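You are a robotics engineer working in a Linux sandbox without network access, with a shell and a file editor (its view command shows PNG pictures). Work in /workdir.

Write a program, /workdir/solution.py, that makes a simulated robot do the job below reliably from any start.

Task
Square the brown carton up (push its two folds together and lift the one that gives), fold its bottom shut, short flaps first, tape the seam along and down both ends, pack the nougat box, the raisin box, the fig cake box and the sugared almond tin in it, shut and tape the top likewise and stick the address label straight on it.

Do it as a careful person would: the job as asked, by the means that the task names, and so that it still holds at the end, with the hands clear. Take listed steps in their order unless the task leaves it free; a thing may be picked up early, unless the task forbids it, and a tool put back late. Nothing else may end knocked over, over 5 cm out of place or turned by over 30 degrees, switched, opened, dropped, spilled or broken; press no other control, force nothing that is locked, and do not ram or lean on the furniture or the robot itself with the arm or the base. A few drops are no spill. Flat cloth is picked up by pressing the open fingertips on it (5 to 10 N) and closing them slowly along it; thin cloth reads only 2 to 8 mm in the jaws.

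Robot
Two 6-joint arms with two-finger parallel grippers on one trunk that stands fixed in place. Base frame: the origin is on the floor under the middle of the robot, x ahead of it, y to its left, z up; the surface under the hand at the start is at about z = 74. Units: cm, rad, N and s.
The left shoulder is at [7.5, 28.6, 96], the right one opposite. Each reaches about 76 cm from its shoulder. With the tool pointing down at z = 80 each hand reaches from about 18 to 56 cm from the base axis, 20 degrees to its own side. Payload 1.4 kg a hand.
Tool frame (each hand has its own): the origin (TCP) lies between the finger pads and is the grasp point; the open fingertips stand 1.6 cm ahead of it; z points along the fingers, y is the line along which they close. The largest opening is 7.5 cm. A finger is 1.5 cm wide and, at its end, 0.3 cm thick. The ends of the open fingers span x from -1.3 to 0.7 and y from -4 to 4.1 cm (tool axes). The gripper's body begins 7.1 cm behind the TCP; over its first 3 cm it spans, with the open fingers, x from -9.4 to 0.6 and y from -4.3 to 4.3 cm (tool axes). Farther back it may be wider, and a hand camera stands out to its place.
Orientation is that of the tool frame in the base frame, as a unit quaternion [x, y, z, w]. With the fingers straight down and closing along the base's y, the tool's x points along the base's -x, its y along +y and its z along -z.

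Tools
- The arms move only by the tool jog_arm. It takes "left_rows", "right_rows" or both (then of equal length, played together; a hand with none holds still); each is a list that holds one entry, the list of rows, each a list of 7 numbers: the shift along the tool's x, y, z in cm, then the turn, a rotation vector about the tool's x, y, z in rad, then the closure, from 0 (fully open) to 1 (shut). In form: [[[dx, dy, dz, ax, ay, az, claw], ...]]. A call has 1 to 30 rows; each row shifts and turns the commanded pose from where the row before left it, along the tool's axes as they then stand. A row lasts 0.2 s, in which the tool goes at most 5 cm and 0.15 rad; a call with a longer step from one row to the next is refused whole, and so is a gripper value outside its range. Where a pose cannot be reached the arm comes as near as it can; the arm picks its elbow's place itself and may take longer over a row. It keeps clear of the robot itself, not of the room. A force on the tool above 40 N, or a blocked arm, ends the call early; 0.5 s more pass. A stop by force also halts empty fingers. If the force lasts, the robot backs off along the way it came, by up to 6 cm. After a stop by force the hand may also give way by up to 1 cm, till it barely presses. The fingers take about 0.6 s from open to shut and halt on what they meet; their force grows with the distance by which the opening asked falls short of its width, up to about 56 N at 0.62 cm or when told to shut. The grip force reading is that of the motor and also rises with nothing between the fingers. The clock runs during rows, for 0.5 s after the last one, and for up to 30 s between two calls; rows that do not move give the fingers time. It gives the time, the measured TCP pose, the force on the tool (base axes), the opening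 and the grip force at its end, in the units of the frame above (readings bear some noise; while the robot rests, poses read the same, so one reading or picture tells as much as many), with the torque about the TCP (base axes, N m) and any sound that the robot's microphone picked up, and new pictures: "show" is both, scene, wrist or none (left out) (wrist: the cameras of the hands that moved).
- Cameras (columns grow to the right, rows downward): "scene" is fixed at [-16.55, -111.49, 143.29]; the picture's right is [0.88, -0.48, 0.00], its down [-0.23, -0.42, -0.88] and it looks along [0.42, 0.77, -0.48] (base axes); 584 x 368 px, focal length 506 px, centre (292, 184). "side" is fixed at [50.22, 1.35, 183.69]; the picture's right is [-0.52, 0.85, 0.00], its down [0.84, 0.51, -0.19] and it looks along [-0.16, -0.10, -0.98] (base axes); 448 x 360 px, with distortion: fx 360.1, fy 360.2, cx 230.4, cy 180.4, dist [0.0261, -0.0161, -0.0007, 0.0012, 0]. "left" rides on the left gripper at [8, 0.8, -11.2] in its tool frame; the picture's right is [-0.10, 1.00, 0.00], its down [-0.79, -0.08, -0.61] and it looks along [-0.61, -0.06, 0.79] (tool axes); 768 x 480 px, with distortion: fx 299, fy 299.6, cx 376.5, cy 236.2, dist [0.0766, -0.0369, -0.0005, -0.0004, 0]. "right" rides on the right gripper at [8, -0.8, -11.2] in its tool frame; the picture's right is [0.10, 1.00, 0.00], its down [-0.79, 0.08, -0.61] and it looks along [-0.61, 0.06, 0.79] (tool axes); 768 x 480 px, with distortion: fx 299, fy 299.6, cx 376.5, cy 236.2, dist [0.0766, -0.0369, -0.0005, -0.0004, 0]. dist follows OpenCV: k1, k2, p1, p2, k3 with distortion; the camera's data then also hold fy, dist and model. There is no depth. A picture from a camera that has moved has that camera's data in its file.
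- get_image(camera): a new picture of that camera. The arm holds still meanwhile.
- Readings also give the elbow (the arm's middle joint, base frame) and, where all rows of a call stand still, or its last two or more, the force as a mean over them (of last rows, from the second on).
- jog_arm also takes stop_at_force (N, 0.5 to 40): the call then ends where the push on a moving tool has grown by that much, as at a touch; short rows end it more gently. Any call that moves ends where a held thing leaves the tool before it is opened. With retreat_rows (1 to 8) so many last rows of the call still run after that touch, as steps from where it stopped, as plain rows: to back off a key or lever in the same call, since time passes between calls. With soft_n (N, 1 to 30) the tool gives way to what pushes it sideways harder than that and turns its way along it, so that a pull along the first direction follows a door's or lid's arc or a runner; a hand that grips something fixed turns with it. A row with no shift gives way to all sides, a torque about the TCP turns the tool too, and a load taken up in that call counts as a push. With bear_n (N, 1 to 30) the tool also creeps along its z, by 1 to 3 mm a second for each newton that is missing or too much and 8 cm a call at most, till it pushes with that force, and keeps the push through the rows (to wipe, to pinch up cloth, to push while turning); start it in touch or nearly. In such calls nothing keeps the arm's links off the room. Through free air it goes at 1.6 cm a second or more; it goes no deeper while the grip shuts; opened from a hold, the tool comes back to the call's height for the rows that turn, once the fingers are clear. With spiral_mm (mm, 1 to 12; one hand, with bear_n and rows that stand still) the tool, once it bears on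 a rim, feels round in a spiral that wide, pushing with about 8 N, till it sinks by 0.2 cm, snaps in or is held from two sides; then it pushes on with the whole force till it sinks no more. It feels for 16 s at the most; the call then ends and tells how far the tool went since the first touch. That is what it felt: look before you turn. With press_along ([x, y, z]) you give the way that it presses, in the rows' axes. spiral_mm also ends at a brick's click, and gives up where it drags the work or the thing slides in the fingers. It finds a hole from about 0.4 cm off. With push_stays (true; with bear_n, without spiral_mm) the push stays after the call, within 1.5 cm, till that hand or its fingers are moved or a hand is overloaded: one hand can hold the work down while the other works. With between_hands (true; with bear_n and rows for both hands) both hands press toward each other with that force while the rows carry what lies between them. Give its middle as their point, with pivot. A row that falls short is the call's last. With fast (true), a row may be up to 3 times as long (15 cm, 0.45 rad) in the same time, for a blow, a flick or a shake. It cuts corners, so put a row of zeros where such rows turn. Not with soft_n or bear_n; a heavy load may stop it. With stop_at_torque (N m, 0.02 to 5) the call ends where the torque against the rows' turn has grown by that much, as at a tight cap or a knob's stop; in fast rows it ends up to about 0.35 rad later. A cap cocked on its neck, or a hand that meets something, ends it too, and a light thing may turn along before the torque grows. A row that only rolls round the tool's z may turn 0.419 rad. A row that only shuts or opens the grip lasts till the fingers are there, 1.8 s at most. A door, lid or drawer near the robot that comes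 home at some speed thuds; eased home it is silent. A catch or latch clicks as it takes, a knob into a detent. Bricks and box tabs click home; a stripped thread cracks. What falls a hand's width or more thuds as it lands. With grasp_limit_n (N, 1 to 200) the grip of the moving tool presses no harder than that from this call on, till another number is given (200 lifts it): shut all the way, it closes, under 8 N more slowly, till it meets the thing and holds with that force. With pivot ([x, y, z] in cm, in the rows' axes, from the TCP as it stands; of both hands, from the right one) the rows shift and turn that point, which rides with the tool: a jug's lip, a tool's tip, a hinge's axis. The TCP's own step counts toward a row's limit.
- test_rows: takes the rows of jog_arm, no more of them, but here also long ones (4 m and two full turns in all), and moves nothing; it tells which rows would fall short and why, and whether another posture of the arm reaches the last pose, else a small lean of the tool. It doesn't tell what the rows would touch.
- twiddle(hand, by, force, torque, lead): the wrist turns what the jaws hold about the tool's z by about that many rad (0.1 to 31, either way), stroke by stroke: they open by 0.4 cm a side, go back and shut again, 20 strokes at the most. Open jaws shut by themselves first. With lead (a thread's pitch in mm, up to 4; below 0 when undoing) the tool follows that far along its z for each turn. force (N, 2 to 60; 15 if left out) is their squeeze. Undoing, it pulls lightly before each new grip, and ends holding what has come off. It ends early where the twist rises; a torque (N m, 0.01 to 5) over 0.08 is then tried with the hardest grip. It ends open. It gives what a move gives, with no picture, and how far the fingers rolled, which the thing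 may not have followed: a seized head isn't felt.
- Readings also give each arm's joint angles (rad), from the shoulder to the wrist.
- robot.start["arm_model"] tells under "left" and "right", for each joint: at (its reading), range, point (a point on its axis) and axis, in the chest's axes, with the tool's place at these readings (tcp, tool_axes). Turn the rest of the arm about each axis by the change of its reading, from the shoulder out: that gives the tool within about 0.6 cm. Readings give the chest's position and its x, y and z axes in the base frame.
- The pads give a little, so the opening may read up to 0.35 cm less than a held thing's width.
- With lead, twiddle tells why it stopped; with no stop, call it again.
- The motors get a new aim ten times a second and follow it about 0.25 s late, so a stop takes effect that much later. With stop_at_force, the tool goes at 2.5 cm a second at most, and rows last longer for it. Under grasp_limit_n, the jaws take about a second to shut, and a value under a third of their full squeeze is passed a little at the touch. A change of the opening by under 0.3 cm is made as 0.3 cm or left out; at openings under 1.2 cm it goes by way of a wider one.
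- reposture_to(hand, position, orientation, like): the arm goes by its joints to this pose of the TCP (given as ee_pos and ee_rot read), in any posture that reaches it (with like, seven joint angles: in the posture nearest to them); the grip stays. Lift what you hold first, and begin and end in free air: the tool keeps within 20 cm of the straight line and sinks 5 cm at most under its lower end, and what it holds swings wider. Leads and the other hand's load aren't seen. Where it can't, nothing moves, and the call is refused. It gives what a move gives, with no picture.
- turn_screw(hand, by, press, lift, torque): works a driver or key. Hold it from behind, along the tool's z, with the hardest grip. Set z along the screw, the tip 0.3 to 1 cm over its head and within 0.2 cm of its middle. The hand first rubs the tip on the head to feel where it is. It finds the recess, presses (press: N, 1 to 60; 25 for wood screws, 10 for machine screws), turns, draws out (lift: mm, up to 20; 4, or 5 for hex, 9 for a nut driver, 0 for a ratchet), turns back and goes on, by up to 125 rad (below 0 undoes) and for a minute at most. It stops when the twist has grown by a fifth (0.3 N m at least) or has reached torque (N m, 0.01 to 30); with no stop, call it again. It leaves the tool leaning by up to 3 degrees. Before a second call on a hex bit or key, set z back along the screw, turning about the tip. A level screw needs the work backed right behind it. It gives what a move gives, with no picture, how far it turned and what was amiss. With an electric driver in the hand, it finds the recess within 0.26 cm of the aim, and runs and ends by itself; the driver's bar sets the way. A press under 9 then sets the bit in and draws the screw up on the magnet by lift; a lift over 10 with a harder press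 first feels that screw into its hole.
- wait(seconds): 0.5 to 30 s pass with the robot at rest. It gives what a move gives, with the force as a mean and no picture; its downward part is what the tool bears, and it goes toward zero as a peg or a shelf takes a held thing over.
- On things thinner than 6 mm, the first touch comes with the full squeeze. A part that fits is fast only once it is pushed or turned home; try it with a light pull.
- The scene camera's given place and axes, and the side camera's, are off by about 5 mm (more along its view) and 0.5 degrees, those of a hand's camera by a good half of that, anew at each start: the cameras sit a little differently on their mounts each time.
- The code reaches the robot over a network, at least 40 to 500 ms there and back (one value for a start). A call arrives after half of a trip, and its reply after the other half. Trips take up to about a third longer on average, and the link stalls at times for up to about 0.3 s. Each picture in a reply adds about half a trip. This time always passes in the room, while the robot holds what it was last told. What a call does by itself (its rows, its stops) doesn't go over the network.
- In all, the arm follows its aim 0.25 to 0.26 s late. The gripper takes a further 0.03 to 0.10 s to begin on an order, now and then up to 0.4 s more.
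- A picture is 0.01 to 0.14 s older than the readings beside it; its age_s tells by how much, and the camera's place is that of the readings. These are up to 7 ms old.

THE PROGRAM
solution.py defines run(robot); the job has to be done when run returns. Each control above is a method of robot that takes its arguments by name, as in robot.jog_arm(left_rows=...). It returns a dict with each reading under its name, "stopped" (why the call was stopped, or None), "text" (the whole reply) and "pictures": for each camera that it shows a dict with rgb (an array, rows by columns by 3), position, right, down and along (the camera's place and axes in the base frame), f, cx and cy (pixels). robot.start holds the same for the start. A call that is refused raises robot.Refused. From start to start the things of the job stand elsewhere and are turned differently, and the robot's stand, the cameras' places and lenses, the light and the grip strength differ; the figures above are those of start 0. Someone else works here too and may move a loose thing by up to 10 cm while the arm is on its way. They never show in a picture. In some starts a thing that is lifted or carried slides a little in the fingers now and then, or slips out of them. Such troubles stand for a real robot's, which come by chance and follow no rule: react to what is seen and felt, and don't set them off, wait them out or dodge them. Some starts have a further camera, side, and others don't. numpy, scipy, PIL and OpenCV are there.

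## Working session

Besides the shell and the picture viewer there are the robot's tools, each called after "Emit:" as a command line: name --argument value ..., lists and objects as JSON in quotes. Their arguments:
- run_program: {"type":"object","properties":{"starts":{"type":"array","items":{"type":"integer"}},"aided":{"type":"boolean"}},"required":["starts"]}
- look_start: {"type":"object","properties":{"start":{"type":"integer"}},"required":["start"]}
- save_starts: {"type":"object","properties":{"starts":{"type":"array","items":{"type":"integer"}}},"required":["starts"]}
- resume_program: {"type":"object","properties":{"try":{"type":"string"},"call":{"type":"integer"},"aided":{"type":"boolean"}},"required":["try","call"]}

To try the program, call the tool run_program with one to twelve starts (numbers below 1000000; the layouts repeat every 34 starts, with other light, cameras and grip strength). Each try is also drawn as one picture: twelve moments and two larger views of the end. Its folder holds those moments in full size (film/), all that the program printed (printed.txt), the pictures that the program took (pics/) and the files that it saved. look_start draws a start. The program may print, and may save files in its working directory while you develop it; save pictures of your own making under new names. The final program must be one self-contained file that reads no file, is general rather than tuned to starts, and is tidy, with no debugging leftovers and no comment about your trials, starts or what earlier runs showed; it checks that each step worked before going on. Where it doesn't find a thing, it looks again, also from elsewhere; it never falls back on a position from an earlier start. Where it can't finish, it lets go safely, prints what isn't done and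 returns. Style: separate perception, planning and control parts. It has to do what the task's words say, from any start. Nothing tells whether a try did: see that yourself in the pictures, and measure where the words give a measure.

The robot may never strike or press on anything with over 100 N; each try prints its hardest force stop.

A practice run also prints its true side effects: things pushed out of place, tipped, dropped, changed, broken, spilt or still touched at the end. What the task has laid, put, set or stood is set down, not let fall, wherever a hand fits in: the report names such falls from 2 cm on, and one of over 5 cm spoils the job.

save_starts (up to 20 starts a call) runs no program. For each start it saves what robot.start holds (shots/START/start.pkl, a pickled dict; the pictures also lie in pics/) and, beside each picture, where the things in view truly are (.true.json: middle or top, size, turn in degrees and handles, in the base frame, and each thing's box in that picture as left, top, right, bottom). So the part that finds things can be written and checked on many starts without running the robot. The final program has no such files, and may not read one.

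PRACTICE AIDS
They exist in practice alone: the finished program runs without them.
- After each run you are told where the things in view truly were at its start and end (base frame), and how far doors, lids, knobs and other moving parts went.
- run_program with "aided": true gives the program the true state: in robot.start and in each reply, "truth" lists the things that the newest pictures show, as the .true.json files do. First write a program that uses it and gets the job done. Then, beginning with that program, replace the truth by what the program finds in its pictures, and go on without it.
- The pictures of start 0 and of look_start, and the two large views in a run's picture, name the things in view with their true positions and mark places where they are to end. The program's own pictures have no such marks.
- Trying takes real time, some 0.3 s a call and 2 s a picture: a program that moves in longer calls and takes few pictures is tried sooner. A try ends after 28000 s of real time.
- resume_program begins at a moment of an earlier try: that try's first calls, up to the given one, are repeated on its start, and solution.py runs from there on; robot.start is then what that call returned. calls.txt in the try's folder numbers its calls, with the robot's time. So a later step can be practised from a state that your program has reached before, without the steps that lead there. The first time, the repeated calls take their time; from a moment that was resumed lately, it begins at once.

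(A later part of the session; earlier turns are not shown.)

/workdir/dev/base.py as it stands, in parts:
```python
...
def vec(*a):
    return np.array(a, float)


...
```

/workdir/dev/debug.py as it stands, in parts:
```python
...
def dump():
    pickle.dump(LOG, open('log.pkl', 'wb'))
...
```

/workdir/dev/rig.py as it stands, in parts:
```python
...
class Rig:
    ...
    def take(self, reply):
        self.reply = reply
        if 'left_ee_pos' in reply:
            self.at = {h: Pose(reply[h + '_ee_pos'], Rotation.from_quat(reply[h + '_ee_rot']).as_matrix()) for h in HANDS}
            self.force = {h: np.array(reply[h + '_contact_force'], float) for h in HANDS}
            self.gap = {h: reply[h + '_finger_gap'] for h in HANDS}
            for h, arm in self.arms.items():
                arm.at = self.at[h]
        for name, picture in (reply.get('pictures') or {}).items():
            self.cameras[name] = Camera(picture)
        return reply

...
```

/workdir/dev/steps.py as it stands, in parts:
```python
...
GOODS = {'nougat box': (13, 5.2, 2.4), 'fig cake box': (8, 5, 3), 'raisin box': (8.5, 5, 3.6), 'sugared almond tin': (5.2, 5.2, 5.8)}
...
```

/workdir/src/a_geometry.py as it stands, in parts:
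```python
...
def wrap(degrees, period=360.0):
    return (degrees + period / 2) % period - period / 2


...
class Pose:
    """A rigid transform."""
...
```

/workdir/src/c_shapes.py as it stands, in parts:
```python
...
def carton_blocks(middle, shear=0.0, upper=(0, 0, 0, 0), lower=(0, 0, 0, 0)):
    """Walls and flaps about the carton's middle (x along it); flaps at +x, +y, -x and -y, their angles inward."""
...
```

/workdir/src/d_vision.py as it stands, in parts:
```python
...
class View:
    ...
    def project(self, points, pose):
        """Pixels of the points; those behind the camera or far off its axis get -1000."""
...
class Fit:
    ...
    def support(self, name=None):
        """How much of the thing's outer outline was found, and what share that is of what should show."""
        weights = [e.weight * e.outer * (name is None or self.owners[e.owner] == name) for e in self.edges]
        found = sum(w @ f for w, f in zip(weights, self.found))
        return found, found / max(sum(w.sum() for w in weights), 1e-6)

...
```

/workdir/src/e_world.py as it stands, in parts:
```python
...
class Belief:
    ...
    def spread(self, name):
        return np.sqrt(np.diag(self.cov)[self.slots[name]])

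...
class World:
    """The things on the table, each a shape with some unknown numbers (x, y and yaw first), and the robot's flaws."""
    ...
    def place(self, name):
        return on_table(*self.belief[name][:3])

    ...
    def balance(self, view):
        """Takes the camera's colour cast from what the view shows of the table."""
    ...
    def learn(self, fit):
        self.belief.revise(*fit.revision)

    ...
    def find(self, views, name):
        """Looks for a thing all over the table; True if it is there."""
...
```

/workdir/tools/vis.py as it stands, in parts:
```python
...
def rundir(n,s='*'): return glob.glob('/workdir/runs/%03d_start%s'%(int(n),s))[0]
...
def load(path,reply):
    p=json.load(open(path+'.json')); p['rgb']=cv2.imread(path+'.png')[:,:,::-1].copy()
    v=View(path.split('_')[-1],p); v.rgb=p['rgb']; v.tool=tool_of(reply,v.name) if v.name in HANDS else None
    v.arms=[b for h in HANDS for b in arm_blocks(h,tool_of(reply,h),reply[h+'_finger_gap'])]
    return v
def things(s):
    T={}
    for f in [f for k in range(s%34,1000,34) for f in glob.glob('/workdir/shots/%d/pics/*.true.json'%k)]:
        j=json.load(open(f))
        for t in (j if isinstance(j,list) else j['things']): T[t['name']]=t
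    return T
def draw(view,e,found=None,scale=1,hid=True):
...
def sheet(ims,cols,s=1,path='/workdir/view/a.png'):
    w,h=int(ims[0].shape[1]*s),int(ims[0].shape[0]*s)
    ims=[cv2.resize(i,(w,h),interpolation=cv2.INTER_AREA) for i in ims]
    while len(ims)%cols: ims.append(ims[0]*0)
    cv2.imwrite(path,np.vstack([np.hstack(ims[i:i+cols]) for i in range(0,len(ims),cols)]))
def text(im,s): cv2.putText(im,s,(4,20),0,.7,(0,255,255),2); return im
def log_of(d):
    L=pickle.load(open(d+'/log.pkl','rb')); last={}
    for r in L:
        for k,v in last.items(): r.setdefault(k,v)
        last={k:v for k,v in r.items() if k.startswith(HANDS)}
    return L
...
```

View /workdir/view/maps.png

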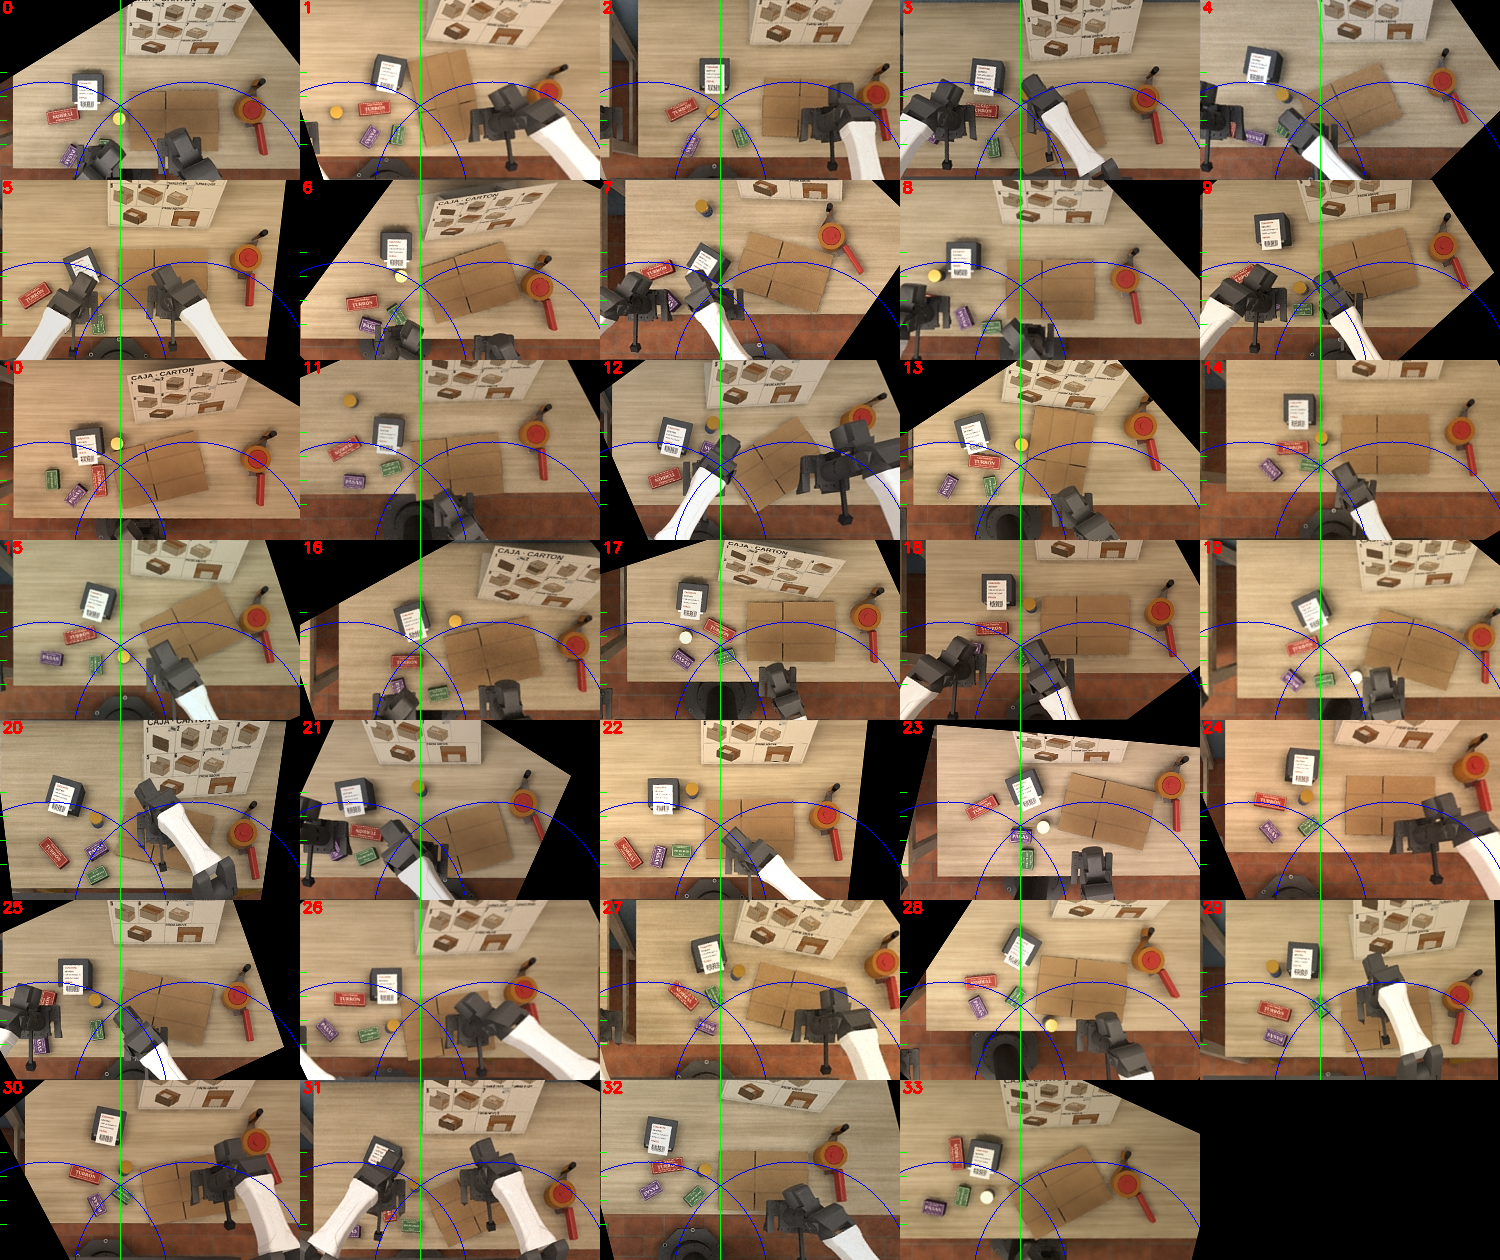

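```bash
cd /workdir; cat > /tmp/l.py <<'E'
exec(open('/workdir/tools/vis.py').read())
import os
if not os.path.exists('/tmp/surv_s.pkl'): print('missing')
S=pickle.load(open('/tmp/surv_s.pkl','rb'))
f=lambda v:'%3.0f %3.0f %4.0f'%tuple(v[:3])
for s,L in S.items():
    T=things(s)
    g=lambda n:(f((*T[n]['centre'][:2],T[n]['yaw'])) if n in T else '?')
    print('%2d'%s,'tab',f(L['table'])[:7],'|car',f(L['carton']),'|gun',f(L['gun']),'|pos',f(L['poster']),'|fee',f((*T['address label']['centre'][:2],wrap(T['address label']['yaw']+90))) if 'address label' in T else '?',*['|'+g(n)[:7] for n in GOODS])
E
python3 /tmp/l.py; cp /tmp/surv_s.pkl /workdir/tools/surv_s.pkl
```

```text
 0 tab  20  45 |car  40 -22   -0 |gun  44 -52   13 |pos  67 -23   -0 |fee  50  13    0 | 42  24 | 28   6 | 25  20 | 41   1
 1 tab  25  52 |car  49 -10  102 |gun  50 -50   29 |pos  72 -23   -5 |fee  56  14  -11 | 45  19 | 34   9 | 33  21 | 42  35
 2 tab  24  35 |car  45 -36   -3 |gun  49 -62   13 |pos  72 -33    0 |fee  55   3    0 | 45  16 | 33  -8 | 30  13 | 43   4
 3 tab  20  50 |car  35 -14   21 |gun  48 -51   15 |pos  67 -25    4 |fee  54  13   -6 | 44  16 | 28  11 | 34  38 | 49  -2
 4 tab  29  50 |car  46 -13   24 |gun  56 -50   26 |pos  74 -23    0 |fee  60  22  -10 | 40  36 | 38  14 | 34  26 | 50  14
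 5 tab  25  50 |car  49 -18    0 |gun  56 -51    1 |pos  71 -16   -2 |fee  50  14   23 | 42  36 | 30  10 | 31  22 | 39  10
 6 tab  25  50 |car  48 -21   17 |gun  48 -48   17 |pos  70 -23    9 |fee  61  11   -1 | 40  24 | 35  10 | 31  21 | 52   9
 7 tab  34  41 |car  53 -26  -17 |gun  66 -46   36 |pos  83 -29   -2 |fee  53   5  -32 | 53  26 | 40   9 | 40  21 | 78   6
 8 tab  25  32 |car  45 -12   -0 |gun  49 -42   13 |pos  72 -13   -0 |fee  55  23    0 | 40  37 | 29  12 | 33  23 | 50  34
 9 tab  30  50 |car  55 -20   14 |gun  62 -51   26 |pos  77 -17    7 |fee  66  18    5 | 50  32 | 37   7 | 39  19 | 45   7
10 tab  25  46 |car  45 -16   13 |gun  50 -55    1 |pos  68 -27    8 |fee  54  13    6 | 41   9 | 41  28 | 35  18 | 56   1
11 tab  34  50 |car  46 -16    5 |gun  59 -47    8 |pos  74 -22    1 |fee  58  12   -5 | 54  31 | 46  12 | 40  27 | 73  27
12 tab  29  45 |car  46 -23   33 |gun  64 -56  -11 |pos  71 -15    3 |fee  54  20  -13 | 41  23 | 40   7 | 52   4 | 62   4
13 tab  30  45 |car  51 -15   81 |gun  63 -48   15 |pos  71 -13   -6 |fee  58  19   16 | 48  15 | 38  13 | 38  30 | 55   1
14 tab  35  41 |car  55 -27   -0 |gun  60 -57   14 |pos  83 -28   -0 |fee  65   8    0 | 53  12 | 46   4 | 44  20 | 57  -1
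15 tab  30  45 |car  52 -31   26 |gun  56 -56   16 |pos  75 -26   -5 |fee  61   9  -16 | 50  16 | 38  10 | 41  28 | 41  -2
16 tab  20  35 |car  42 -30   13 |gun  47 -62    7 |pos  64 -44   -8 |fee  55   3   16 | 40   6 | 27  -7 | 29   9 | 57 -13
17 tab  30  40 |car  51 -29   -1 |gun  58 -59    6 |pos  69 -19  -10 |fee  63  12   -6 | 52   1 | 41  -1 | 40  16 | 49  15
18 tab  35  41 |car  55 -27   -1 |gun  60 -57   13 |pos  83 -28   -0 |fee  65   8    0 | 53  12 | 42  -2 | 45  20 | 62  -4
19 tab  25  37 |car  45 -38  -18 |gun  50 -65    2 |pos  71 -38    4 |fee  59   1   25 | 46   7 | 32  -2 | 33  11 | 34 -15
20 tab  19  51 |car  41 -19  -13 |gun  41 -50   14 |pos  58 -32    3 |fee  53  22  -16 | 34  27 | 25   9 | 35   9 | 47   9
21 tab  24  56 |car  39 -18   16 |gun  54 -42   25 |pos  72  -4    0 |fee  54  24   10 | 43  21 | 33  21 | 36  34 | 61  -1
22 tab  24  55 |car  45 -13   -0 |gun  49 -43   14 |pos  72 -13   -0 |fee  55  23    0 | 35  38 | 35  16 | 33  26 | 60  12
23 tab  25  36 |car  52 -36  -14 |gun  63 -61    4 |pos  73 -21    0 |fee  60  -4   22 | 54  16 | 32  -3 | 42  -0 | 46 -10
24 tab  35  40 |car  54 -29   -2 |gun  69 -61   16 |pos  79 -27   -5 |fee  66   9   -5 | 56  21 | 46   5 | 43  21 | 57   7
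25 tab  25  51 |car  46 -17  -12 |gun  50 -47   13 |pos  73 -17   -0 |fee  55  18    0 | 46  31 | 36  10 | 30  33 | 48  10
26 tab  24  55 |car  38 -12    7 |gun  51 -41   18 |pos  68 -19    2 |fee  51  15    1 | 48  30 | 34  22 | 36  39 | 37  12
27 tab  30  35 |car  48 -32  -15 |gun  63 -66   14 |pos  70 -27  -10 |fee  63   4   14 | 50  15 | 49   2 | 37   6 | 59  -7
28 tab  35  40 |car  53 -25   -6 |gun  65 -52   33 |pos  83 -34   -1 |fee  68   2  -29 | 56  17 | 49   2 | 45  18 | 39 -11
29 tab  25  40 |car  40 -28    5 |gun  48 -57   -7 |pos  67 -36    6 |fee  60   7   -4 | 43  19 | 45   0 | 32  18 | 60  19
30 tab  29  40 |car  43 -28   10 |gun  61 -54   28 |pos  77 -28   -0 |fee  66   6  -11 | 50  15 | 42  -1 | 37  10 | 52  -1
31 tab  19  45 |car  39 -23   24 |gun  42 -56   13 |pos  68 -22   -0 |fee  54  16  -24 | 38  14 | 29   4 | 27  29 | 46   2
32 tab  34  51 |car  48 -17   -1 |gun  59 -43   11 |pos  80 -20   -8 |fee  64  26   -9 | 55  22 | 42  11 | 44  29 | 53   8
33 tab  25  55 |car  44 -16   28 |gun  48 -42   32 |pos  72 -16    2 |fee  57  15  -11 | 60  26 | 43  24 | 38  35 | 43  13
```

```bash
cd /workdir; cat tools/cal5.py | head -40; cat dev/exp_cal.py; for r in 053 066 067 068 071 076 078 088 089 091 093 095; do d=$(ls -d runs/${r}_*); echo $d $(ls $d/*_scene.png | wc -l) $(ls $d/*_left.png $d/*_right.png 2>/dev/null| wc -l) $(ls $d/*_side.png 2>/dev/null| wc -l); done; ls -l --time-style=full-iso runs/09[0-5]*/printed.txt runs/08[4-9]*/printed.txt | awk '{print $6,$7,$9}'
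```

```text
exec(open('/workdir/tools/cal3.py').read().split('keys=')[0])
for h in HANDS:
  H=[d for d in D if d['h']==h]
  def build(d,use):
    P=Pose(*d['tool']); q,J,ax,o=jac(d['h'],P); t=torque(P,ax,o); k=('8','42','76').index(d['s'])
    M=np.zeros((6,6)); M[:3,:3]=P.R; M[3:,3:]=P.R; lever=P.R@vec(8,0,-11.2); M[:3,3:]=np.cross(P.R.T,-lever).T
    own=np.zeros((6,3,6)); own[:,k]=M
    sh=list(J.T); pr=[.04]*6
    if 'c' in use: sh+=[J[:,j]*(t[j]-(0,6,5.3,.2,0,0)[j]) for j in range(1,6)]; pr+=[.01,.01,.05,.05,.05]
    if 'p' in use: sh+=[J[:,j]*np.tanh(t[j]/0.02) for j in range(3,6)]; pr+=[.02]*3
    if 'g' in use: sh+=[J[:,j]*(q[j]-(0,0,2,1,0,0)[j]) for j in range(6)]; pr+=[.02]*6
    if 'h' in use: sh+=[J[:,j]*f(q[j]) for j in range(6) for f in (np.sin,np.cos)]; pr+=[.02]*12
    if 'H' in use: sh+=[J[:,j]*f(2*q[j]) for j in range(6) for f in (np.sin,np.cos)]; pr+=[.01]*12
    if 'b' in use: sh+=[np.r_[e,0,0,0] for e in np.eye(3)]; pr+=[1]*3
    if 't' in use: sh+=[np.r_[np.cross(a,P.p-o[0]),a] for a in (X,Y)]; pr+=[.02]*2
    if 'l' in use: sh+=[np.r_[unit(o[j+1]-o[j]),0,0,0] for j in range(4)]; pr+=[.5]*4
    return np.c_[own.reshape(6,-1),np.array(sh).T],np.r_[np.tile([.25]*3+[.005]*3,3),pr]
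  for use in ('','c','p','g','h','H','b','t','bt','l','btc','btp','btg','btl','btcpghHl'):
    A=np.array([build(d,use)[0] for d in H]); prior=build(H[0],use)[1]
    W=np.array([np.linalg.cholesky(np.linalg.inv(d['cov']+np.diag([.05]*3+[.001]*3)**2)).T for d in H]); y=np.array([d['x'] for d in H])
    WA=(W@A); Wy=(W@y[...,None])[...,0]; w=np.ones(len(H))
    for _ in range(5):
        a=(WA*w[:,None,None]).reshape(-1,A.shape[2]); x=np.linalg.solve(a.T@a+np.diag(prior**-2),a.T@(Wy*w[:,None]).ravel())
        m=norm(WA@x-Wy); w=1/np.sqrt(1+(m/4)**2)
    r=y-A@x; v=np.where(prior>.1,x,x*57.3)
    print(h[0],use,'maha %.1f'%np.median(m),np.median(abs(r),0)*1.48*([1]*3+[57.3]*3),v[18:].round(1) if len(use)<4 else '')
    if use=='btc': print(v[:18].reshape(3,6))
def experiment(rig, s):
    rnd = np.random.default_rng(5)
    low = Block(Pose((50, 0, 74)), (90, 160, 17)); board = Block(Pose((84, -15, 90)), (40, 100, 40))
    def pick(h):
        sg = 1 if h == 'left' else -1
        while True:
            eye = vec(rnd.uniform(22, 55), sg * rnd.uniform(0, 45), rnd.uniform(92, 112))
            P = eye_pose(eye, (rnd.uniform(38, 52), rnd.uniform(-12, 12) + 4 * sg, 74), rnd.uniform(15, 40), hint=vec(*cs(rnd.uniform(0, 360)), -0.6))
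            q, m, _ = solve_arm(h, P)
            if m < 0.2: continue
            c, r = arm_balls(h, q, hand_balls(7.5))
            if (sg * c[0, :, 1] - r).min() < 2.5: continue
            if Space(h, hand_balls(7.5), [low, board]).room(q[None])[0] > 2.5: return P
    travel(rig, 'left', PARK['left'], [low, board], 0)
    for i in range(26):
        for h in HANDS[::-1]:
            if i % 6 == 5:
                P = rig.goal(h); q = solve_arm(h, P)[0]
                rig.move(**{h: [joint_axes(h, q + d)[2] for d in (0.05 * np.sign(rig.arms[h].drift), 0 * q)]}, rest=1)
            else:
                travel(rig, h, pick(h), [low, board], 0, spare=3)
            rig.look(h)
    rig.look('scene')
runs/053_start42 8 0 0
runs/066_start42 8 0 0
runs/067_start42 26 2 0
runs/068_start42 11 2 0
runs/071_start42 17 6 2
runs/076_start42 22 0 0
runs/078_start42 11 2 0
runs/088_start42 22 26 0
runs/089_start42 31 1 0
runs/091_start42 39 2 0
runs/093_start42 18 6 0
runs/095_start42 10 9 0
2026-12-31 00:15:28.014423083 runs/084_start42/printed.txt
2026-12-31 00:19:35.632379622 runs/085_start42/printed.txt
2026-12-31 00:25:19.252642745 runs/086_start42/printed.txt
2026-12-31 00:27:43.269704327 runs/087_start42/printed.txt
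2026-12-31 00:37:53.458978308 runs/088_start42/printed.txt
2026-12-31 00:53:53.505972868 runs/089_start42/printed.txt
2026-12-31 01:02:57.056094389 runs/090_start42/printed.txt
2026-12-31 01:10:04.749644831 runs/091_start42/printed.txt
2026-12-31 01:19:28.735774135 runs/092_start42/printed.txt
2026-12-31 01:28:30.845376410 runs/093_start42/printed.txt
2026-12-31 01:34:35.937462739 runs/094_start42/printed.txt
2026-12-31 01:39:46.554409853 runs/095_start42/printed.txt
```

```bash
cd /workdir; cat > tools/w42.py <<'E'
exec(open('/workdir/tools/vis.py').read())
d=rundir(96,42); L=log_of(d); W=World()
views=[load(f[:-4],L[int(os.path.basename(f)[1:4])-1]) for f in sorted(glob.glob(d+'/c*_*.png'))]
sc=[v for v in views if v.name=='scene']; wr=[v for v in views if v.name!='scene']
first=sc+wr[:4]
for v in first+views: W.balance(v)
for name in ('carton','table','gun','poster','feeder',*GOODS):
    ok=W.find(first,name); print(name,ok,W.belief[name] if ok else '',W.last.support())
for k in range(0,16,4):
    f=W.fit(sc+wr[k:k+4],list(W.shapes)); W.learn(f); print(f.support(),f.surprise)
for n in W.belief.slots: print(n,W.belief[n],W.belief.spread(n))
pickle.dump((W.belief.mean,W.belief.cov,W.belief.slots,W.casts),open('tools/w42.pkl','wb'))
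E
time python3 tools/w42.py
```

```text
carton True [ 44.47 -12.34  -0.7 ] (np.float64(249.30968853027773), np.float64(0.7977054943423939))
table True [25.01 54.78 -0.33] (np.float64(99.58802136990344), np.float64(0.7990956563063786))
gun True [ 49.29 -42.16  14.32] (np.float64(95.47089116175638), np.float64(0.6921296356897275))
poster True [ 72.39 -12.9   -0.44] (np.float64(133.04577054845953), np.float64(0.9357180812727318))
feeder True [58.71 20.27 92.9 ] (np.float64(39.11607282605272), np.float64(0.51811154609691))
nougat box False  (np.float64(39.11607282605272), np.float64(0.51811154609691))
fig cake box True [ 28.78  12.23 -85.62] (np.float64(64.69390621870416), np.float64(0.7438141029196175))
raisin box True [32.92 23.87 21.8 ] (np.float64(39.79850081198706), np.float64(0.7270289369687949))
sugared almond tin False  (np.float64(39.79850081198706), np.float64(0.7270289369687949))
(np.float64(699.3365445295509), np.float64(0.7433239464314877)) 1.3878013943801966
(np.float64(574.237401157173), np.float64(0.657117519103339)) 1.5870078924094084
(np.float64(527.6921392646749), np.float64(0.6839358063116623)) 1.406389964756742
(np.float64(587.4575354614074), np.float64(0.6689933082494594)) 1.0542864704780721
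scene [-0.15  0.05  1.31 -0.01  0.01 -0.01] [0.39 0.32 0.2  0.   0.   0.  ]
side [0. 0. 0. 0. 0. 0.] [0.6  0.6  0.6  0.01 0.01 0.01]
left camera [ 0.19 -0.1  -0.03 -0.   -0.    0.  ] [0.09 0.1  0.2  0.   0.   0.  ]
left [ 0.    0.01  0.    0.04  0.    0.01 -0.   -0.01  0.96  0.   -0.11] [0.01 0.01 0.01 0.01 0.01 0.01 0.01 0.01 0.37 0.35 0.31]
right camera [-0.11  0.02  0.04 -0.    0.   -0.  ] [0.1  0.11 0.17 0.   0.   0.  ]
right [ 0.01 -0.   -0.    0.06 -0.02 -0.02  0.01 -0.01  1.1  -0.42 -0.64] [0.01 0.01 0.01 0.01 0.   0.01 0.   0.01 0.31 0.34 0.35]
carton [ 44.54 -12.02  -0.32] [0.26 0.27 0.28]
table [24.45 56.27  0.1 ] [0.42 0.43 0.27]
gun [ 49.36 -42.06  13.81] [0.3  0.29 0.43]
poster [ 72.38 -12.95  -0.45] [0.27 0.33 0.31]
feeder [58.73 20.21 93.77] [0.31 0.3  0.61]
nougat box [ 38. -49.  18.] [1.5 1.5 6. ]
fig cake box [ 28.96  12.2  -85.22] [0.29 0.27 0.55]
raisin box [32.82 23.65 21.9 ] [0.31 0.27 0.71]
sugared almond tin [49. 30.  0.] [1.5 1.5 1. ]
real	0m13.779s
user	0m13.152s
sys	0m0.620s
```

```bash
cd /workdir; cat >> tools/vis.py <<'E'
def truth_of(r):
    return {t['name'].replace('brown carton ', '').replace('brown carton', 'front wall'):t for t in r.get('truth') or []}
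def true_state(T):
    """middle pose (z toward top), shear, top flaps, bottom flaps; None if too few parts"""
    th=next((T[k]['now'] for k in ('left wall','right wall') if k in T),None)
    if th is None: return None
    cs=cos_sin; d=vec(-cs(th)[0],cs(th)[1],0); n=vec(cs(th)[1],cs(th)[0],0)
    mid={'front':(vec(0,-7.5,0),-Y),'back':(vec(0,-7.5,0)+15*d,Y),'left':(vec(11,-7.5,0)+7.5*d,n),'right':(vec(-11,-7.5,0)+7.5*d,-n)}
    a,b=[],[]
    for w,(c,out) in mid.items():
        if w+' wall' in T: a.append(c); b.append(T[w+' wall']['centre'])
        for end,sg in (('bottom',-1),('top',1)):
            t=T.get('%s %s flap'%(w,end))
            if t:
                co,si=cs(t['now']); a.append(c+Z*sg*((4.8 if w in('front','back') else 4.4)+3.75*co)-out*3.75*si); b.append(t['centre'])
    if len(a)<4: return None
    a,b=np.array(a),np.array(b,float); R=Rotation.align_vectors(b-b.mean(0),a-a.mean(0))[0].as_matrix(); K=Pose(b.mean(0)-R@a.mean(0),R)
    fl=lambda end:np.array([T.get('%s %s flap'%(w,end),{}).get('now',np.nan) for w in ('left','back','right','front')])
    return K@Pose((-7.5*cs(th)[0],-7.5+7.5*cs(th)[1],0)),90-th,fl('top'),fl('bottom')
def upright(st):
    """x,y,yaw,shear,upper flaps; height; lower flaps"""
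    M,sh,top,bot=st
    if M.R[2,2]>0.97: return np.r_[M.p[:2],M.yaw,sh,top],M.p[2]-74,bot
    if M.R[2,2]<-0.97: return np.r_[M.p[:2],M.yaw,-sh,bot[[0,3,2,1]]],M.p[2]-74,top[[0,3,2,1]]
E
cat > tools/cart1.py <<'E'
exec(open('/workdir/tools/vis.py').read())
rnd=np.random.default_rng(1); ims=[]
def standing(h,low,foot,shear,*upper): return carton_blocks(foot@Pose(Z*h),shear,upper,(low,)*4)
def world():
    W=World(); m,c,s,k=pickle.load(open('tools/w42.pkl','rb')); W.belief.mean,W.belief.cov,W.belief.slots,W.casts=m,c,s,k; return W
for run in sys.argv[1].split(','):
    d=rundir(run,42); L={r['call']:r for r in log_of(d)}
    for c,r in L.items():
        fs=glob.glob(d+'/c%03d_*.png'%c); st=true_state(truth_of(r)) if fs and 'left_ee_pos' in r else None
        u=st and upright(st)
        if not u or np.isnan(u[0]).any() or (len(sys.argv)>2 and c not in eval(sys.argv[2])): continue
        W=world(); views=[load(f[:-4],r) for f in fs if 'side' not in f]
        if not views: continue
        for v in views: v.cast=W.casts[v.name]
        sp=vec(1.2,1.2,4,3,12,12,12,12); t0=time.time()
        W.put('carton',partial(standing,12.35 if u[1]>9 else 5.15,0 if u[1]>9 else 90),u[0]+rnd.normal(size=8)*sp*0.8,sp)
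        f=W.fit(views,['carton']); W.learn(f); e=W.belief['carton']-u[0]
        print(run,c,''.join(v.name[0] for v in views),'h%.1f'%u[1],u[0][3:].round(),'e',e[:2].round(1),e[2:].round(),'sd',W.belief.spread('carton')[4:].round(),'%.0f %.2f'%f.support(),'%.1fs'%(time.time()-t0))
        for v,ed,g in zip(views,f.edges,f.found):
            im=draw(v,ed,g,3 if v.name=='scene' else 1)
            if v.name=='scene': cx,cy=(v.project(W.place('carton').p[None]+Z*12,v.pose)[0]*3).astype(int); im=im[cy-240:cy+240,cx-384:cx+384]
            ims.append(text(np.ascontiguousarray(im),'%s %d'%(run,c)))
sheet(ims[:12],3,0.65)
E
python3 tools/cart1.py 67,71,89
```

```text
67 84 s h13.1 [-1. -0. -0. 20.  1.] e [1.  1.8] [ 0. -2. 12. -1. -5.  7.] sd [ 9.  3. 12.  3.] 37 0.82 0.1s
67 85 s h13.0 [ 0. -0.  0. 47.  1.] e [0.7 1.2] [  1.   1.  -7.   2. -17.   7.] sd [12.  3.  8.  4.] 38 0.84 0.1s
67 89 s h12.4 [-0. -0.  0. 24.  1.] e [-0.2  0. ] [-1. -2.  8.  4. -5.  3.] sd [ 8.  3. 11.  3.] 45 0.87 0.1s
67 97 s h12.8 [-2. 22.  0. 24.  1.] e [-0.1  0.2] [-1.  0. -6.  2. 20.  3.] sd [7. 3. 9. 3.] 43 0.87 0.1s
67 98 s h12.7 [-2. 51.  0. 24.  1.] e [-0.1  0.3] [-1. -1. -2. -1. -1.  3.] sd [ 5.  3. 12.  3.] 44 0.82 0.1s
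67 102 s h12.4 [-3. 26.  0. 24.  1.] e [-0.3 -0.1] [ -1.  -2.   3.   3. -16.   3.] sd [ 3.  3. 10.  3.] 47 0.86 0.1s
67 118 s h12.4 [-3. 80. -1. 77.  0.] e [-0.1  0.2] [-1. -2.  7.  0. -3. -1.] sd [12.  2.  2.  4.] 48 0.79 0.1s
67 125 s h12.6 [-2. 80.  3. 77.  0.] e [0.3 0.2] [-2. -1.  1.  2. -8.  1.] sd [12.  7.  2.  3.] 45 0.79 0.0s
67 133 sl h12.4 [ -1. 113.   4. 103.   0.] e [-0.2  0.1] [-0. -0. -4. -3. -2.  1.] sd [4. 8. 2. 2.] 59 0.78 0.1s
67 134 s h12.5 [ -2. 114.  21. 103.   0.] e [-0.1  0.3] [-1. -1. -2. -9. -4.  2.] sd [3. 9. 3. 3.] 33 0.77 0.1s
67 135 s h12.6 [ -2. 114.  39. 104.   0.] e [ 0.8 -0.2] [-6. -0.  8.  9. -5.  2.] sd [12. 12.  2.  8.] 29 0.78 0.0s
67 137 s h12.8 [-3. 92. 53. 85. -2.] e [0.2 0.3] [ -2.  -1.  -1.  -3.  10. -22.] sd [12. 11.  5. 12.] 26 0.65 0.0s
67 138 s h12.5 [-3. 89. 72. 88. -2.] e [0.  0.2] [-1. -2. -6.  2. -1.  6.] sd [12.  8. 12. 12.] 28 0.76 0.0s
67 142 s h12.4 [-2. 88. 40. 83. -2.] e [0.1 0.1] [-1. -2. 17. -5. -8.  4.] sd [12.  8.  4.  8.] 37 0.85 0.1s
67 149 s h12.4 [-2. 88. 39. 83.  4.] e [-0.2  0.1] [-1. -1. -7.  6. -9.  1.] sd [12.  6.  6.  5.] 44 0.88 0.0s
67 150 s h12.6 [-1. 87. 36. 84. 15.] e [0.3 0.2] [ 1.  0. 24. -0. -3.  4.] sd [12.  3.  3.  4.] 44 0.87 0.0s
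67 151 s h12.8 [-0. 85. 33. 85. 30.] e [0.3 0.5] [ 1.  1. -4. -3. -0.  2.] sd [12.  3.  9.  4.] 42 0.84 0.0s
67 152 s h13.1 [-0. 87. 33. 87. 48.] e [0.6 0.7] [  0.   1. -10.  -4.  -1. -12.] sd [ 6.  3. 12.  4.] 40 0.77 0.0s
67 157 s h12.4 [-1. 86. 33. 85. 26.] e [-0.1  0.1] [-3.  1.  3.  0.  8.  2.] sd [12.  2. 12.  7.] 51 0.89 0.1s
67 159 r h12.4 [-1. 86. 33. 85. 26.] e [-0.5 -0.6] [-1.  2. -3. -1. -8. -1.] sd [2. 1. 4. 2.] 37 0.75 0.1s
67 160 s h12.4 [-0. 85. 34. 85. 26.] e [-0.   0.1] [-3.  1.  7.  0. 14. -3.] sd [12.  2.  9.  4.] 44 0.86 0.1s
67 161 s h12.4 [-0. 86. 42. 86. 26.] e [-0.1  0.1] [ -2.   1.  -0.  -1. -13.  -3.] sd [12.  2. 11.  5.] 50 0.87 0.1s
67 162 s h12.4 [-0. 87. 46. 86. 26.] e [-0.2  0.1] [-2.  0.  5. -4. -5.  1.] sd [12.  2.  9.  4.] 49 0.83 0.1s
67 163 s h12.4 [-0. 87. 42. 86. 26.] e [-0.   0.1] [ -2.   0. -15.  -0.  -4.  -2.] sd [12.  2.  9.  6.] 51 0.84 0.1s
67 165 s h12.4 [-0. 85. 31. 84. 26.] e [-0.1 -0.1] [ -2.   0.  11.   1.  -2. -15.] sd [12.  3.  9.  9.] 42 0.82 0.1s
71 167 s h12.4 [-3. 89. 61. 89. 75.] e [0.2 0.5] [ -1.  -0. -12.   1.  -7.   3.] sd [3. 2. 5. 2.] 43 0.83 0.1s
71 168 s h12.4 [-3. 89. 61. 89. 79.] e [0.  0.4] [-1. -0. -3.  2. -4.  2.] sd [5. 2. 6. 2.] 47 0.85 0.1s
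71 172 s h12.3 [-3. 90. 90. 90. 90.] e [0.2 0.6] [-1.  0. -1. 10. -3.  0.] sd [ 6. 12. 12.  2.] 38 0.83 0.1s
71 173 s h12.3 [-3. 90. 90. 90. 90.] e [0.2 0.7] [-1.  1. -4. -1.  7. 17.] sd [3. 2. 4. 3.] 38 0.79 0.1s
71 174 s h12.3 [-3. 90. 90. 90. 90.] e [0.2 0.6] [-1.  0. -7. 11. -7.  0.] sd [ 6. 12.  4.  2.] 39 0.81 0.0s
71 176 s h12.4 [-2. 89. 52. 89. 53.] e [-0.2  0. ] [-1. -1. 17.  0. -5.  1.] sd [12.  2.  5.  3.] 44 0.89 0.0s
71 183 rs h12.4 [-2. 89. 52. 89. 53.] e [-0.   0.2] [-0. -1.  2.  0. -4. -2.] sd [12.  1.  5.  2.] 68 0.86 0.1s
71 188 s h12.4 [-2. 89. 58. 89. 57.] e [-0.1  0.4] [-0. -1. -8.  4. -4. -5.] sd [12.  4.  7.  2.] 39 0.80 0.1s
71 189 s h12.4 [-2. 89. 58. 89. 57.] e [-0.   0.3] [-1. -1.  9.  2. -4. -5.] sd [12.  4.  5.  2.] 39 0.78 0.1s
71 190 s h12.4 [-2. 89. 78. 89. 78.] e [-0.1  0.5] [ -0.  -1.   8.   4. -17.  -1.] sd [12.  4.  4.  2.] 41 0.81 0.1s
71 191 s h12.4 [-2. 89. 78. 89. 78.] e [0.1 0.4] [-1. -0. -9.  6.  0. -1.] sd [12.  5. 12.  2.] 41 0.81 0.0s
71 192 s h12.4 [-2. 89. 78. 89. 78.] e [-0.   0.4] [-1. -0.  1.  6.  1. -1.] sd [12.  5. 12.  2.] 40 0.81 0.0s
71 194 rs h12.4 [-2. 89. 78. 89. 78.] e [-0.1  0.3] [-0. -1. -6.  4. -8. -0.] sd [12.  3.  9.  2.] 61 0.79 0.1s
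71 195 rs h12.4 [-2. 89. 78. 89. 78.] e [-0.1  0.3] [-0. -1.  4.  7. -3. -0.] sd [11.  4. 12.  2.] 61 0.80 0.1s
71 199 rs h12.4 [-2. 90. 89. 90. 78.] e [-0.1  0.3] [ -0.  -1. -13.  -1.  -7.   2.] sd [4. 4. 5. 2.] 48 0.79 0.1s
71 200 sr h12.4 [-1. 90. 86. 89. 79.] e [-0.1  0.1] [-1. -0. -1. -5. -7. -0.] sd [4. 4. 4. 2.] 59 0.77 0.1s
71 202 sr h12.4 [-3. 89. 78. 89. 78.] e [-0.2  0.2] [-1. -0.  5.  0. 10. -0.] sd [12.  2.  9.  2.] 64 0.80 0.1s
89 389 s h5.0 [ 2. 23.  2. -0. -1.] e [-0.3 -0.1] [ -0.  -1. -13.   1. -13.   1.] sd [11.  3. 11.  2.] 49 0.78 0.1s
89 390 s h5.0 [ 2. 51.  2. -0. -1.] e [-0.4 -0.2] [ 0. -1. -6.  1. -2.  1.] sd [ 5.  2. 12.  2.] 43 0.81 0.0s
89 394 s h5.0 [ 2. 27.  2. -0. -1.] e [-0.3 -0.1] [ 0. -1.  3.  1. 11.  2.] sd [12.  2.  5.  2.] 47 0.81 0.1s
89 400 s h5.1 [ 2. 26.  1. 24. -1.] e [-0.2 -0.2] [ -1.  -1. -18.   5.   3.   0.] sd [9. 3. 4. 2.] 50 0.80 0.1s
89 401 s h5.0 [ 2. 26.  1. 52. -1.] e [-0.4 -0.2] [  0.  -2. -14.   4. -14.   1.] sd [10.  4. 11.  3.] 46 0.78 0.1s
89 405 s h5.0 [ 2. 26.  1. 27. -1.] e [-0.3 -0.2] [ -0.  -0. -13.   6.   2.   1.] sd [8. 3. 2. 2.] 56 0.80 0.1s
89 420 s h5.0 [  2. 117.   1. 114. -13.] e [-0.5 -0.4] [ 0. -1.  5. -1. -1.  2.] sd [12.  3.  4.  3.] 49 0.77 0.1s
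89 421 s h5.0 [  2. 120.   1. 114. -13.] e [-0.5 -0.4] [ 0. -2.  1. -0. -1.  2.] sd [12.  3.  5.  3.] 49 0.77 0.1s
89 422 s h5.0 [  2. 121.   1. 114. -13.] e [-0.5 -0.4] [  0.  -1. -15.  -0.   9.   2.] sd [ 3.  3. 12.  3.] 48 0.76 0.1s
89 424 s h5.0 [ 2. 72.  1. 68. -2.] e [-0.3 -0.4] [-0. -0. -3.  2.  1.  1.] sd [3. 4. 3. 3.] 45 0.71 0.1s
89 431 s h5.1 [ 2. 72.  1. 68.  3.] e [-0.4 -0.4] [-1. -2. -4. -1.  1. -1.] sd [4. 2. 3. 9.] 44 0.75 0.1s
89 432 s h5.1 [ 2. 72.  1. 68.  3.] e [-0.3 -0.3] [-1. -2. -4. -1. 14. -3.] sd [4. 2. 4. 9.] 42 0.71 0.1s
89 438 ls h5.1 [  2. 101.   1. 111.   3.] e [-0.1  0. ] [  0.  -0.  -2.  -0.  -4. -14.] sd [2. 2. 5. 7.] 53 0.76 0.1s
89 439 s h5.2 [  2. 102.   1. 112.  22.] e [-0.4 -0.2] [-1. -1.  8. -2. -3. -4.] sd [12.  3.  5.  9.] 39 0.77 0.1s
89 440 s h5.3 [  2. 102.   1. 113.  40.] e [-0.2  0. ] [-1. -3. -2. -6. -8. -5.] sd [ 4. 11. 12.  9.] 38 0.78 0.1s
89 442 s h5.6 [ 2. 88.  1. 86. 53.] e [-0.3 -0.3] [-2.  2.  9.  1. 15. -5.] sd [ 5. 12. 12.  6.] 32 0.66 0.1s
89 443 s h5.3 [ 2. 89.  1. 88. 71.] e [-0.3 -0.1] [-1. -3. -2.  1.  4.  1.] sd [12. 12. 12.  6.] 35 0.78 0.1s
89 447 s h5.0 [ 2. 88.  1. 84. 38.] e [-0.4 -0.6] [-1.  0. -3.  2.  6. -1.] sd [ 5. 11. 12.  7.] 42 0.81 0.1s
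89 454 s h5.0 [ 2. 88.  2. 84. 38.] e [-0.3 -0.3] [ 1. -0. 26.  2. 10.  2.] sd [ 3.  4. 12.  3.] 49 0.79 0.1s
89 455 s h5.0 [ 2. 88.  2. 84. 38.] e [-0.5 -0.4] [-1. -1. 26.  2.  2.  2.] sd [ 3.  4. 12.  3.] 48 0.78 0.1s
89 456 s h5.0 [ 1. 86. 24. 85. 36.] e [-0.6 -0.5] [ -1.  -1. -13.   3. -13.   2.] sd [12.  5. 10.  2.] 50 0.83 0.1s
89 457 s h5.0 [ 1. 87. 51. 87. 36.] e [-0.6 -0.3] [ -1.  -1.   6.   2. -14.   2.] sd [12.  3.  9.  2.] 51 0.84 0.1s
89 458 s h5.0 [ 1. 88. 72. 89. 36.] e [-0.4 -0.4] [-1. -1.  8.  1.  1.  2.] sd [12.  2. 11.  2.] 53 0.84 0.1s
89 462 s h5.0 [ 1. 86. 39. 86. 36.] e [-0.4 -0.2] [-1. -1. 29.  1.  1.  2.] sd [ 3.  3. 12.  2.] 55 0.87 0.1s
89 472 s h5.0 [ 1. 88. 68. 88. 65.] e [-0.6 -0.6] [-1. -1. -2.  4.  3.  1.] sd [ 6.  3. 12.  2.] 50 0.86 0.1s
89 473 s h5.0 [ 1. 89. 72. 89. 70.] e [-0.5 -0.2] [-1. -1. -4.  3. -9.  1.] sd [5. 3. 5. 2.] 49 0.85 0.1s
89 474 s h5.0 [ 1. 89. 72. 89. 72.] e [-0.5 -0.3] [-1. -1.  4.  2. -9. -1.] sd [12.  3.  5.  2.] 48 0.85 0.1s
89 476 s h5.0 [ 1. 90. 90. 90. 90.] e [-0.6 -0.5] [-1. -1.  7.  1. -0.  4.] sd [12.  3. 12.  5.] 47 0.81 0.1s
89 477 s h5.0 [ 1. 90. 90. 90. 90.] e [-0.5 -0.3] [-1. -1. -5.  1. -1. 19.] sd [ 4.  3. 12. 12.] 48 0.81 0.1s
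89 478 s h5.0 [ 1. 90. 90. 90. 90.] e [-0.5 -0.5] [ -1.  -0.   7.   8.  -7. -24.] sd [3. 5. 4. 3.] 46 0.82 0.1s
89 480 s h5.0 [ 1. 88. 52. 88. 52.] e [-0.6 -0.5] [-1. -1.  1. -5.  9.  1.] sd [ 6.  4. 12.  2.] 50 0.84 0.1s
```

```bash
cd /workdir; sed -n '/^def arm_spheres/,/^def tip_at/p' dev/base.py; python3 - <<'E'
import pickle,glob,re,collections
C=collections.Counter()
for f in glob.glob('/workdir/runs/*/log.pkl'):
    for r in pickle.load(open(f,'rb')):
        for k,v in r.items():
            if 'reach' in k: C[re.sub(r'[\d.]+','N',str(v))[:260]]+=1
        if r.get('stopped'): C['STOP '+re.sub(r'[\d.]+','N',r['stopped'])[:200]]+=1
for k,v in C.most_common(14): print(v,k)
r=pickle.load(open(glob.glob('/workdir/runs/093*/log.pkl')[0],'rb'))[5]; print([k for k in r]); print(r['text'][:700])
E
```

```text
def arm_spheres(hand, pose):
    """Centres and radii of spheres that cover the arm from its elbow on."""
    shoulder, elbow, joint4, wrist = solve_arm(hand, pose)[2]
    motor = np.cross(unit(wrist - joint4), unit(np.cross(Z, wrist - shoulder)))
    centres = [*(pose @ np.array([[-0.4, 0, -1], [-3.6, 0, -5.6], [-3.5, 0, -10.5]])), wrist, wrist + 4.8 * motor, joint4,
               0.7 * joint4 + 0.3 * elbow, 0.35 * joint4 + 0.65 * elbow]
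    return np.array(centres), vec(1.0, 2.6, 4.6, 4.7, 4.7, 6.0, 3.5, 3.7)


def arms_apart(left, right):
    """The room (cm) between the two arms."""
    (a, r), (b, _) = arm_spheres('left', left), arm_spheres('right', right)
    return (np.linalg.norm(a[:, None] - b, axis=-1) - r[:, None] - r).min()


JOINT_STIFFNESS = vec(80, 80, 80, 10, 10, 10) * 100
TIP = vec(-0.25, 0, 1.6)


def tip_at(point, R):
23 row N (row N: the arm would meet the other arm; short by N cm and N rad)
15 row N (row N: joint N at its end (N is at the shoulder); short by N cm and N rad)
10 row N (row N: the arm would meet the robot's body; short by N cm and N rad)
6 row N (row N: the arm can't take that pose from this posture; short by N cm and N rad)
5 STOP stopped in row N (left hand): the arm was blocked (hand on something outside); the commanded pose is now the measured one
3 STOP stopped in row N (right hand): the force on the tool passed its limit at N N (the readings are from after the stop); the commanded pose is now the measured one
3 STOP stopped in row N (right hand): the arm was blocked (hand on something outside); the commanded pose is now the measured one
2 STOP stopped in row N (right hand): the held thing left the tool; the commanded pose is now the measured one
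2 STOP stopped in row N (left hand): the held thing left the tool; the commanded pose is now the measured one
2 STOP stopped in row N (right hand): the force on the tool changed by as much as was asked; the commanded pose now lies on the row's line, as far along as the tool got
2 STOP stopped in row N (right hand): the arm was blocked; the commanded pose is now the measured one
1 STOP stopped in row N (left hand): the force on the tool passed its limit at N N (the readings are from after the stop); the commanded pose is now the measured one
1 STOP stopped in row N (left hand): the force on the tool changed by as much as was asked; the commanded pose now lies on the row's line, as far along as the tool got
['stopped', 'text', 'time', 'left_ee_pos', 'left_ee_rot', 'left_contact_force', 'left_torque', 'left_finger_gap', 'left_gripper_force', 'left_joint angles', 'left_elbow', 'right_ee_pos', 'right_ee_rot', 'right_contact_force', 'right_torque', 'right_finger_gap', 'right_gripper_force', 'right_joint angles', 'right_elbow', "right joints allow a turn about the tool's z of", 'chest position', 'chest axes', 'truth', 'call', 'name', 'args', 'cams']
time: 1221.6
left_ee_pos: [35.75, -0.51, 89.38]
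left_ee_rot: [-0.043, 0.911, -0.039, 0.408]
left_contact_force: [0.7, -1.4, -0.3]
left_torque: [0.02, 0.01, -0.01]
left_finger_gap: 5.95
left_gripper_force: 0.0
left_joint angles: [0.969, 0.274, 0.0, 2.018, 0.251, 2.208, 0.859]
left_elbow: [11.21, 22.5, 121.41]
right_ee_pos: [24.63, -11.03, 100.2]
right_ee_rot: [0.439, 0.699, 0.549, -0.132]
right_contact_force: [-0.2, -0.2, -5.6]
right_torque: [0.05, 0.2, 0.03]
right_finger_gap: 2.18
right_gripper_force: 59.1
right_joint angles: [0.136, -0.576, 0.0, 2.794, 0.072, 0.585, 1.738]
right_elbow: [-6.28, -31.7, 118.11]
right joints allow a turn about the tool's z of: [0.175, -4.014]
chest position: [0
```

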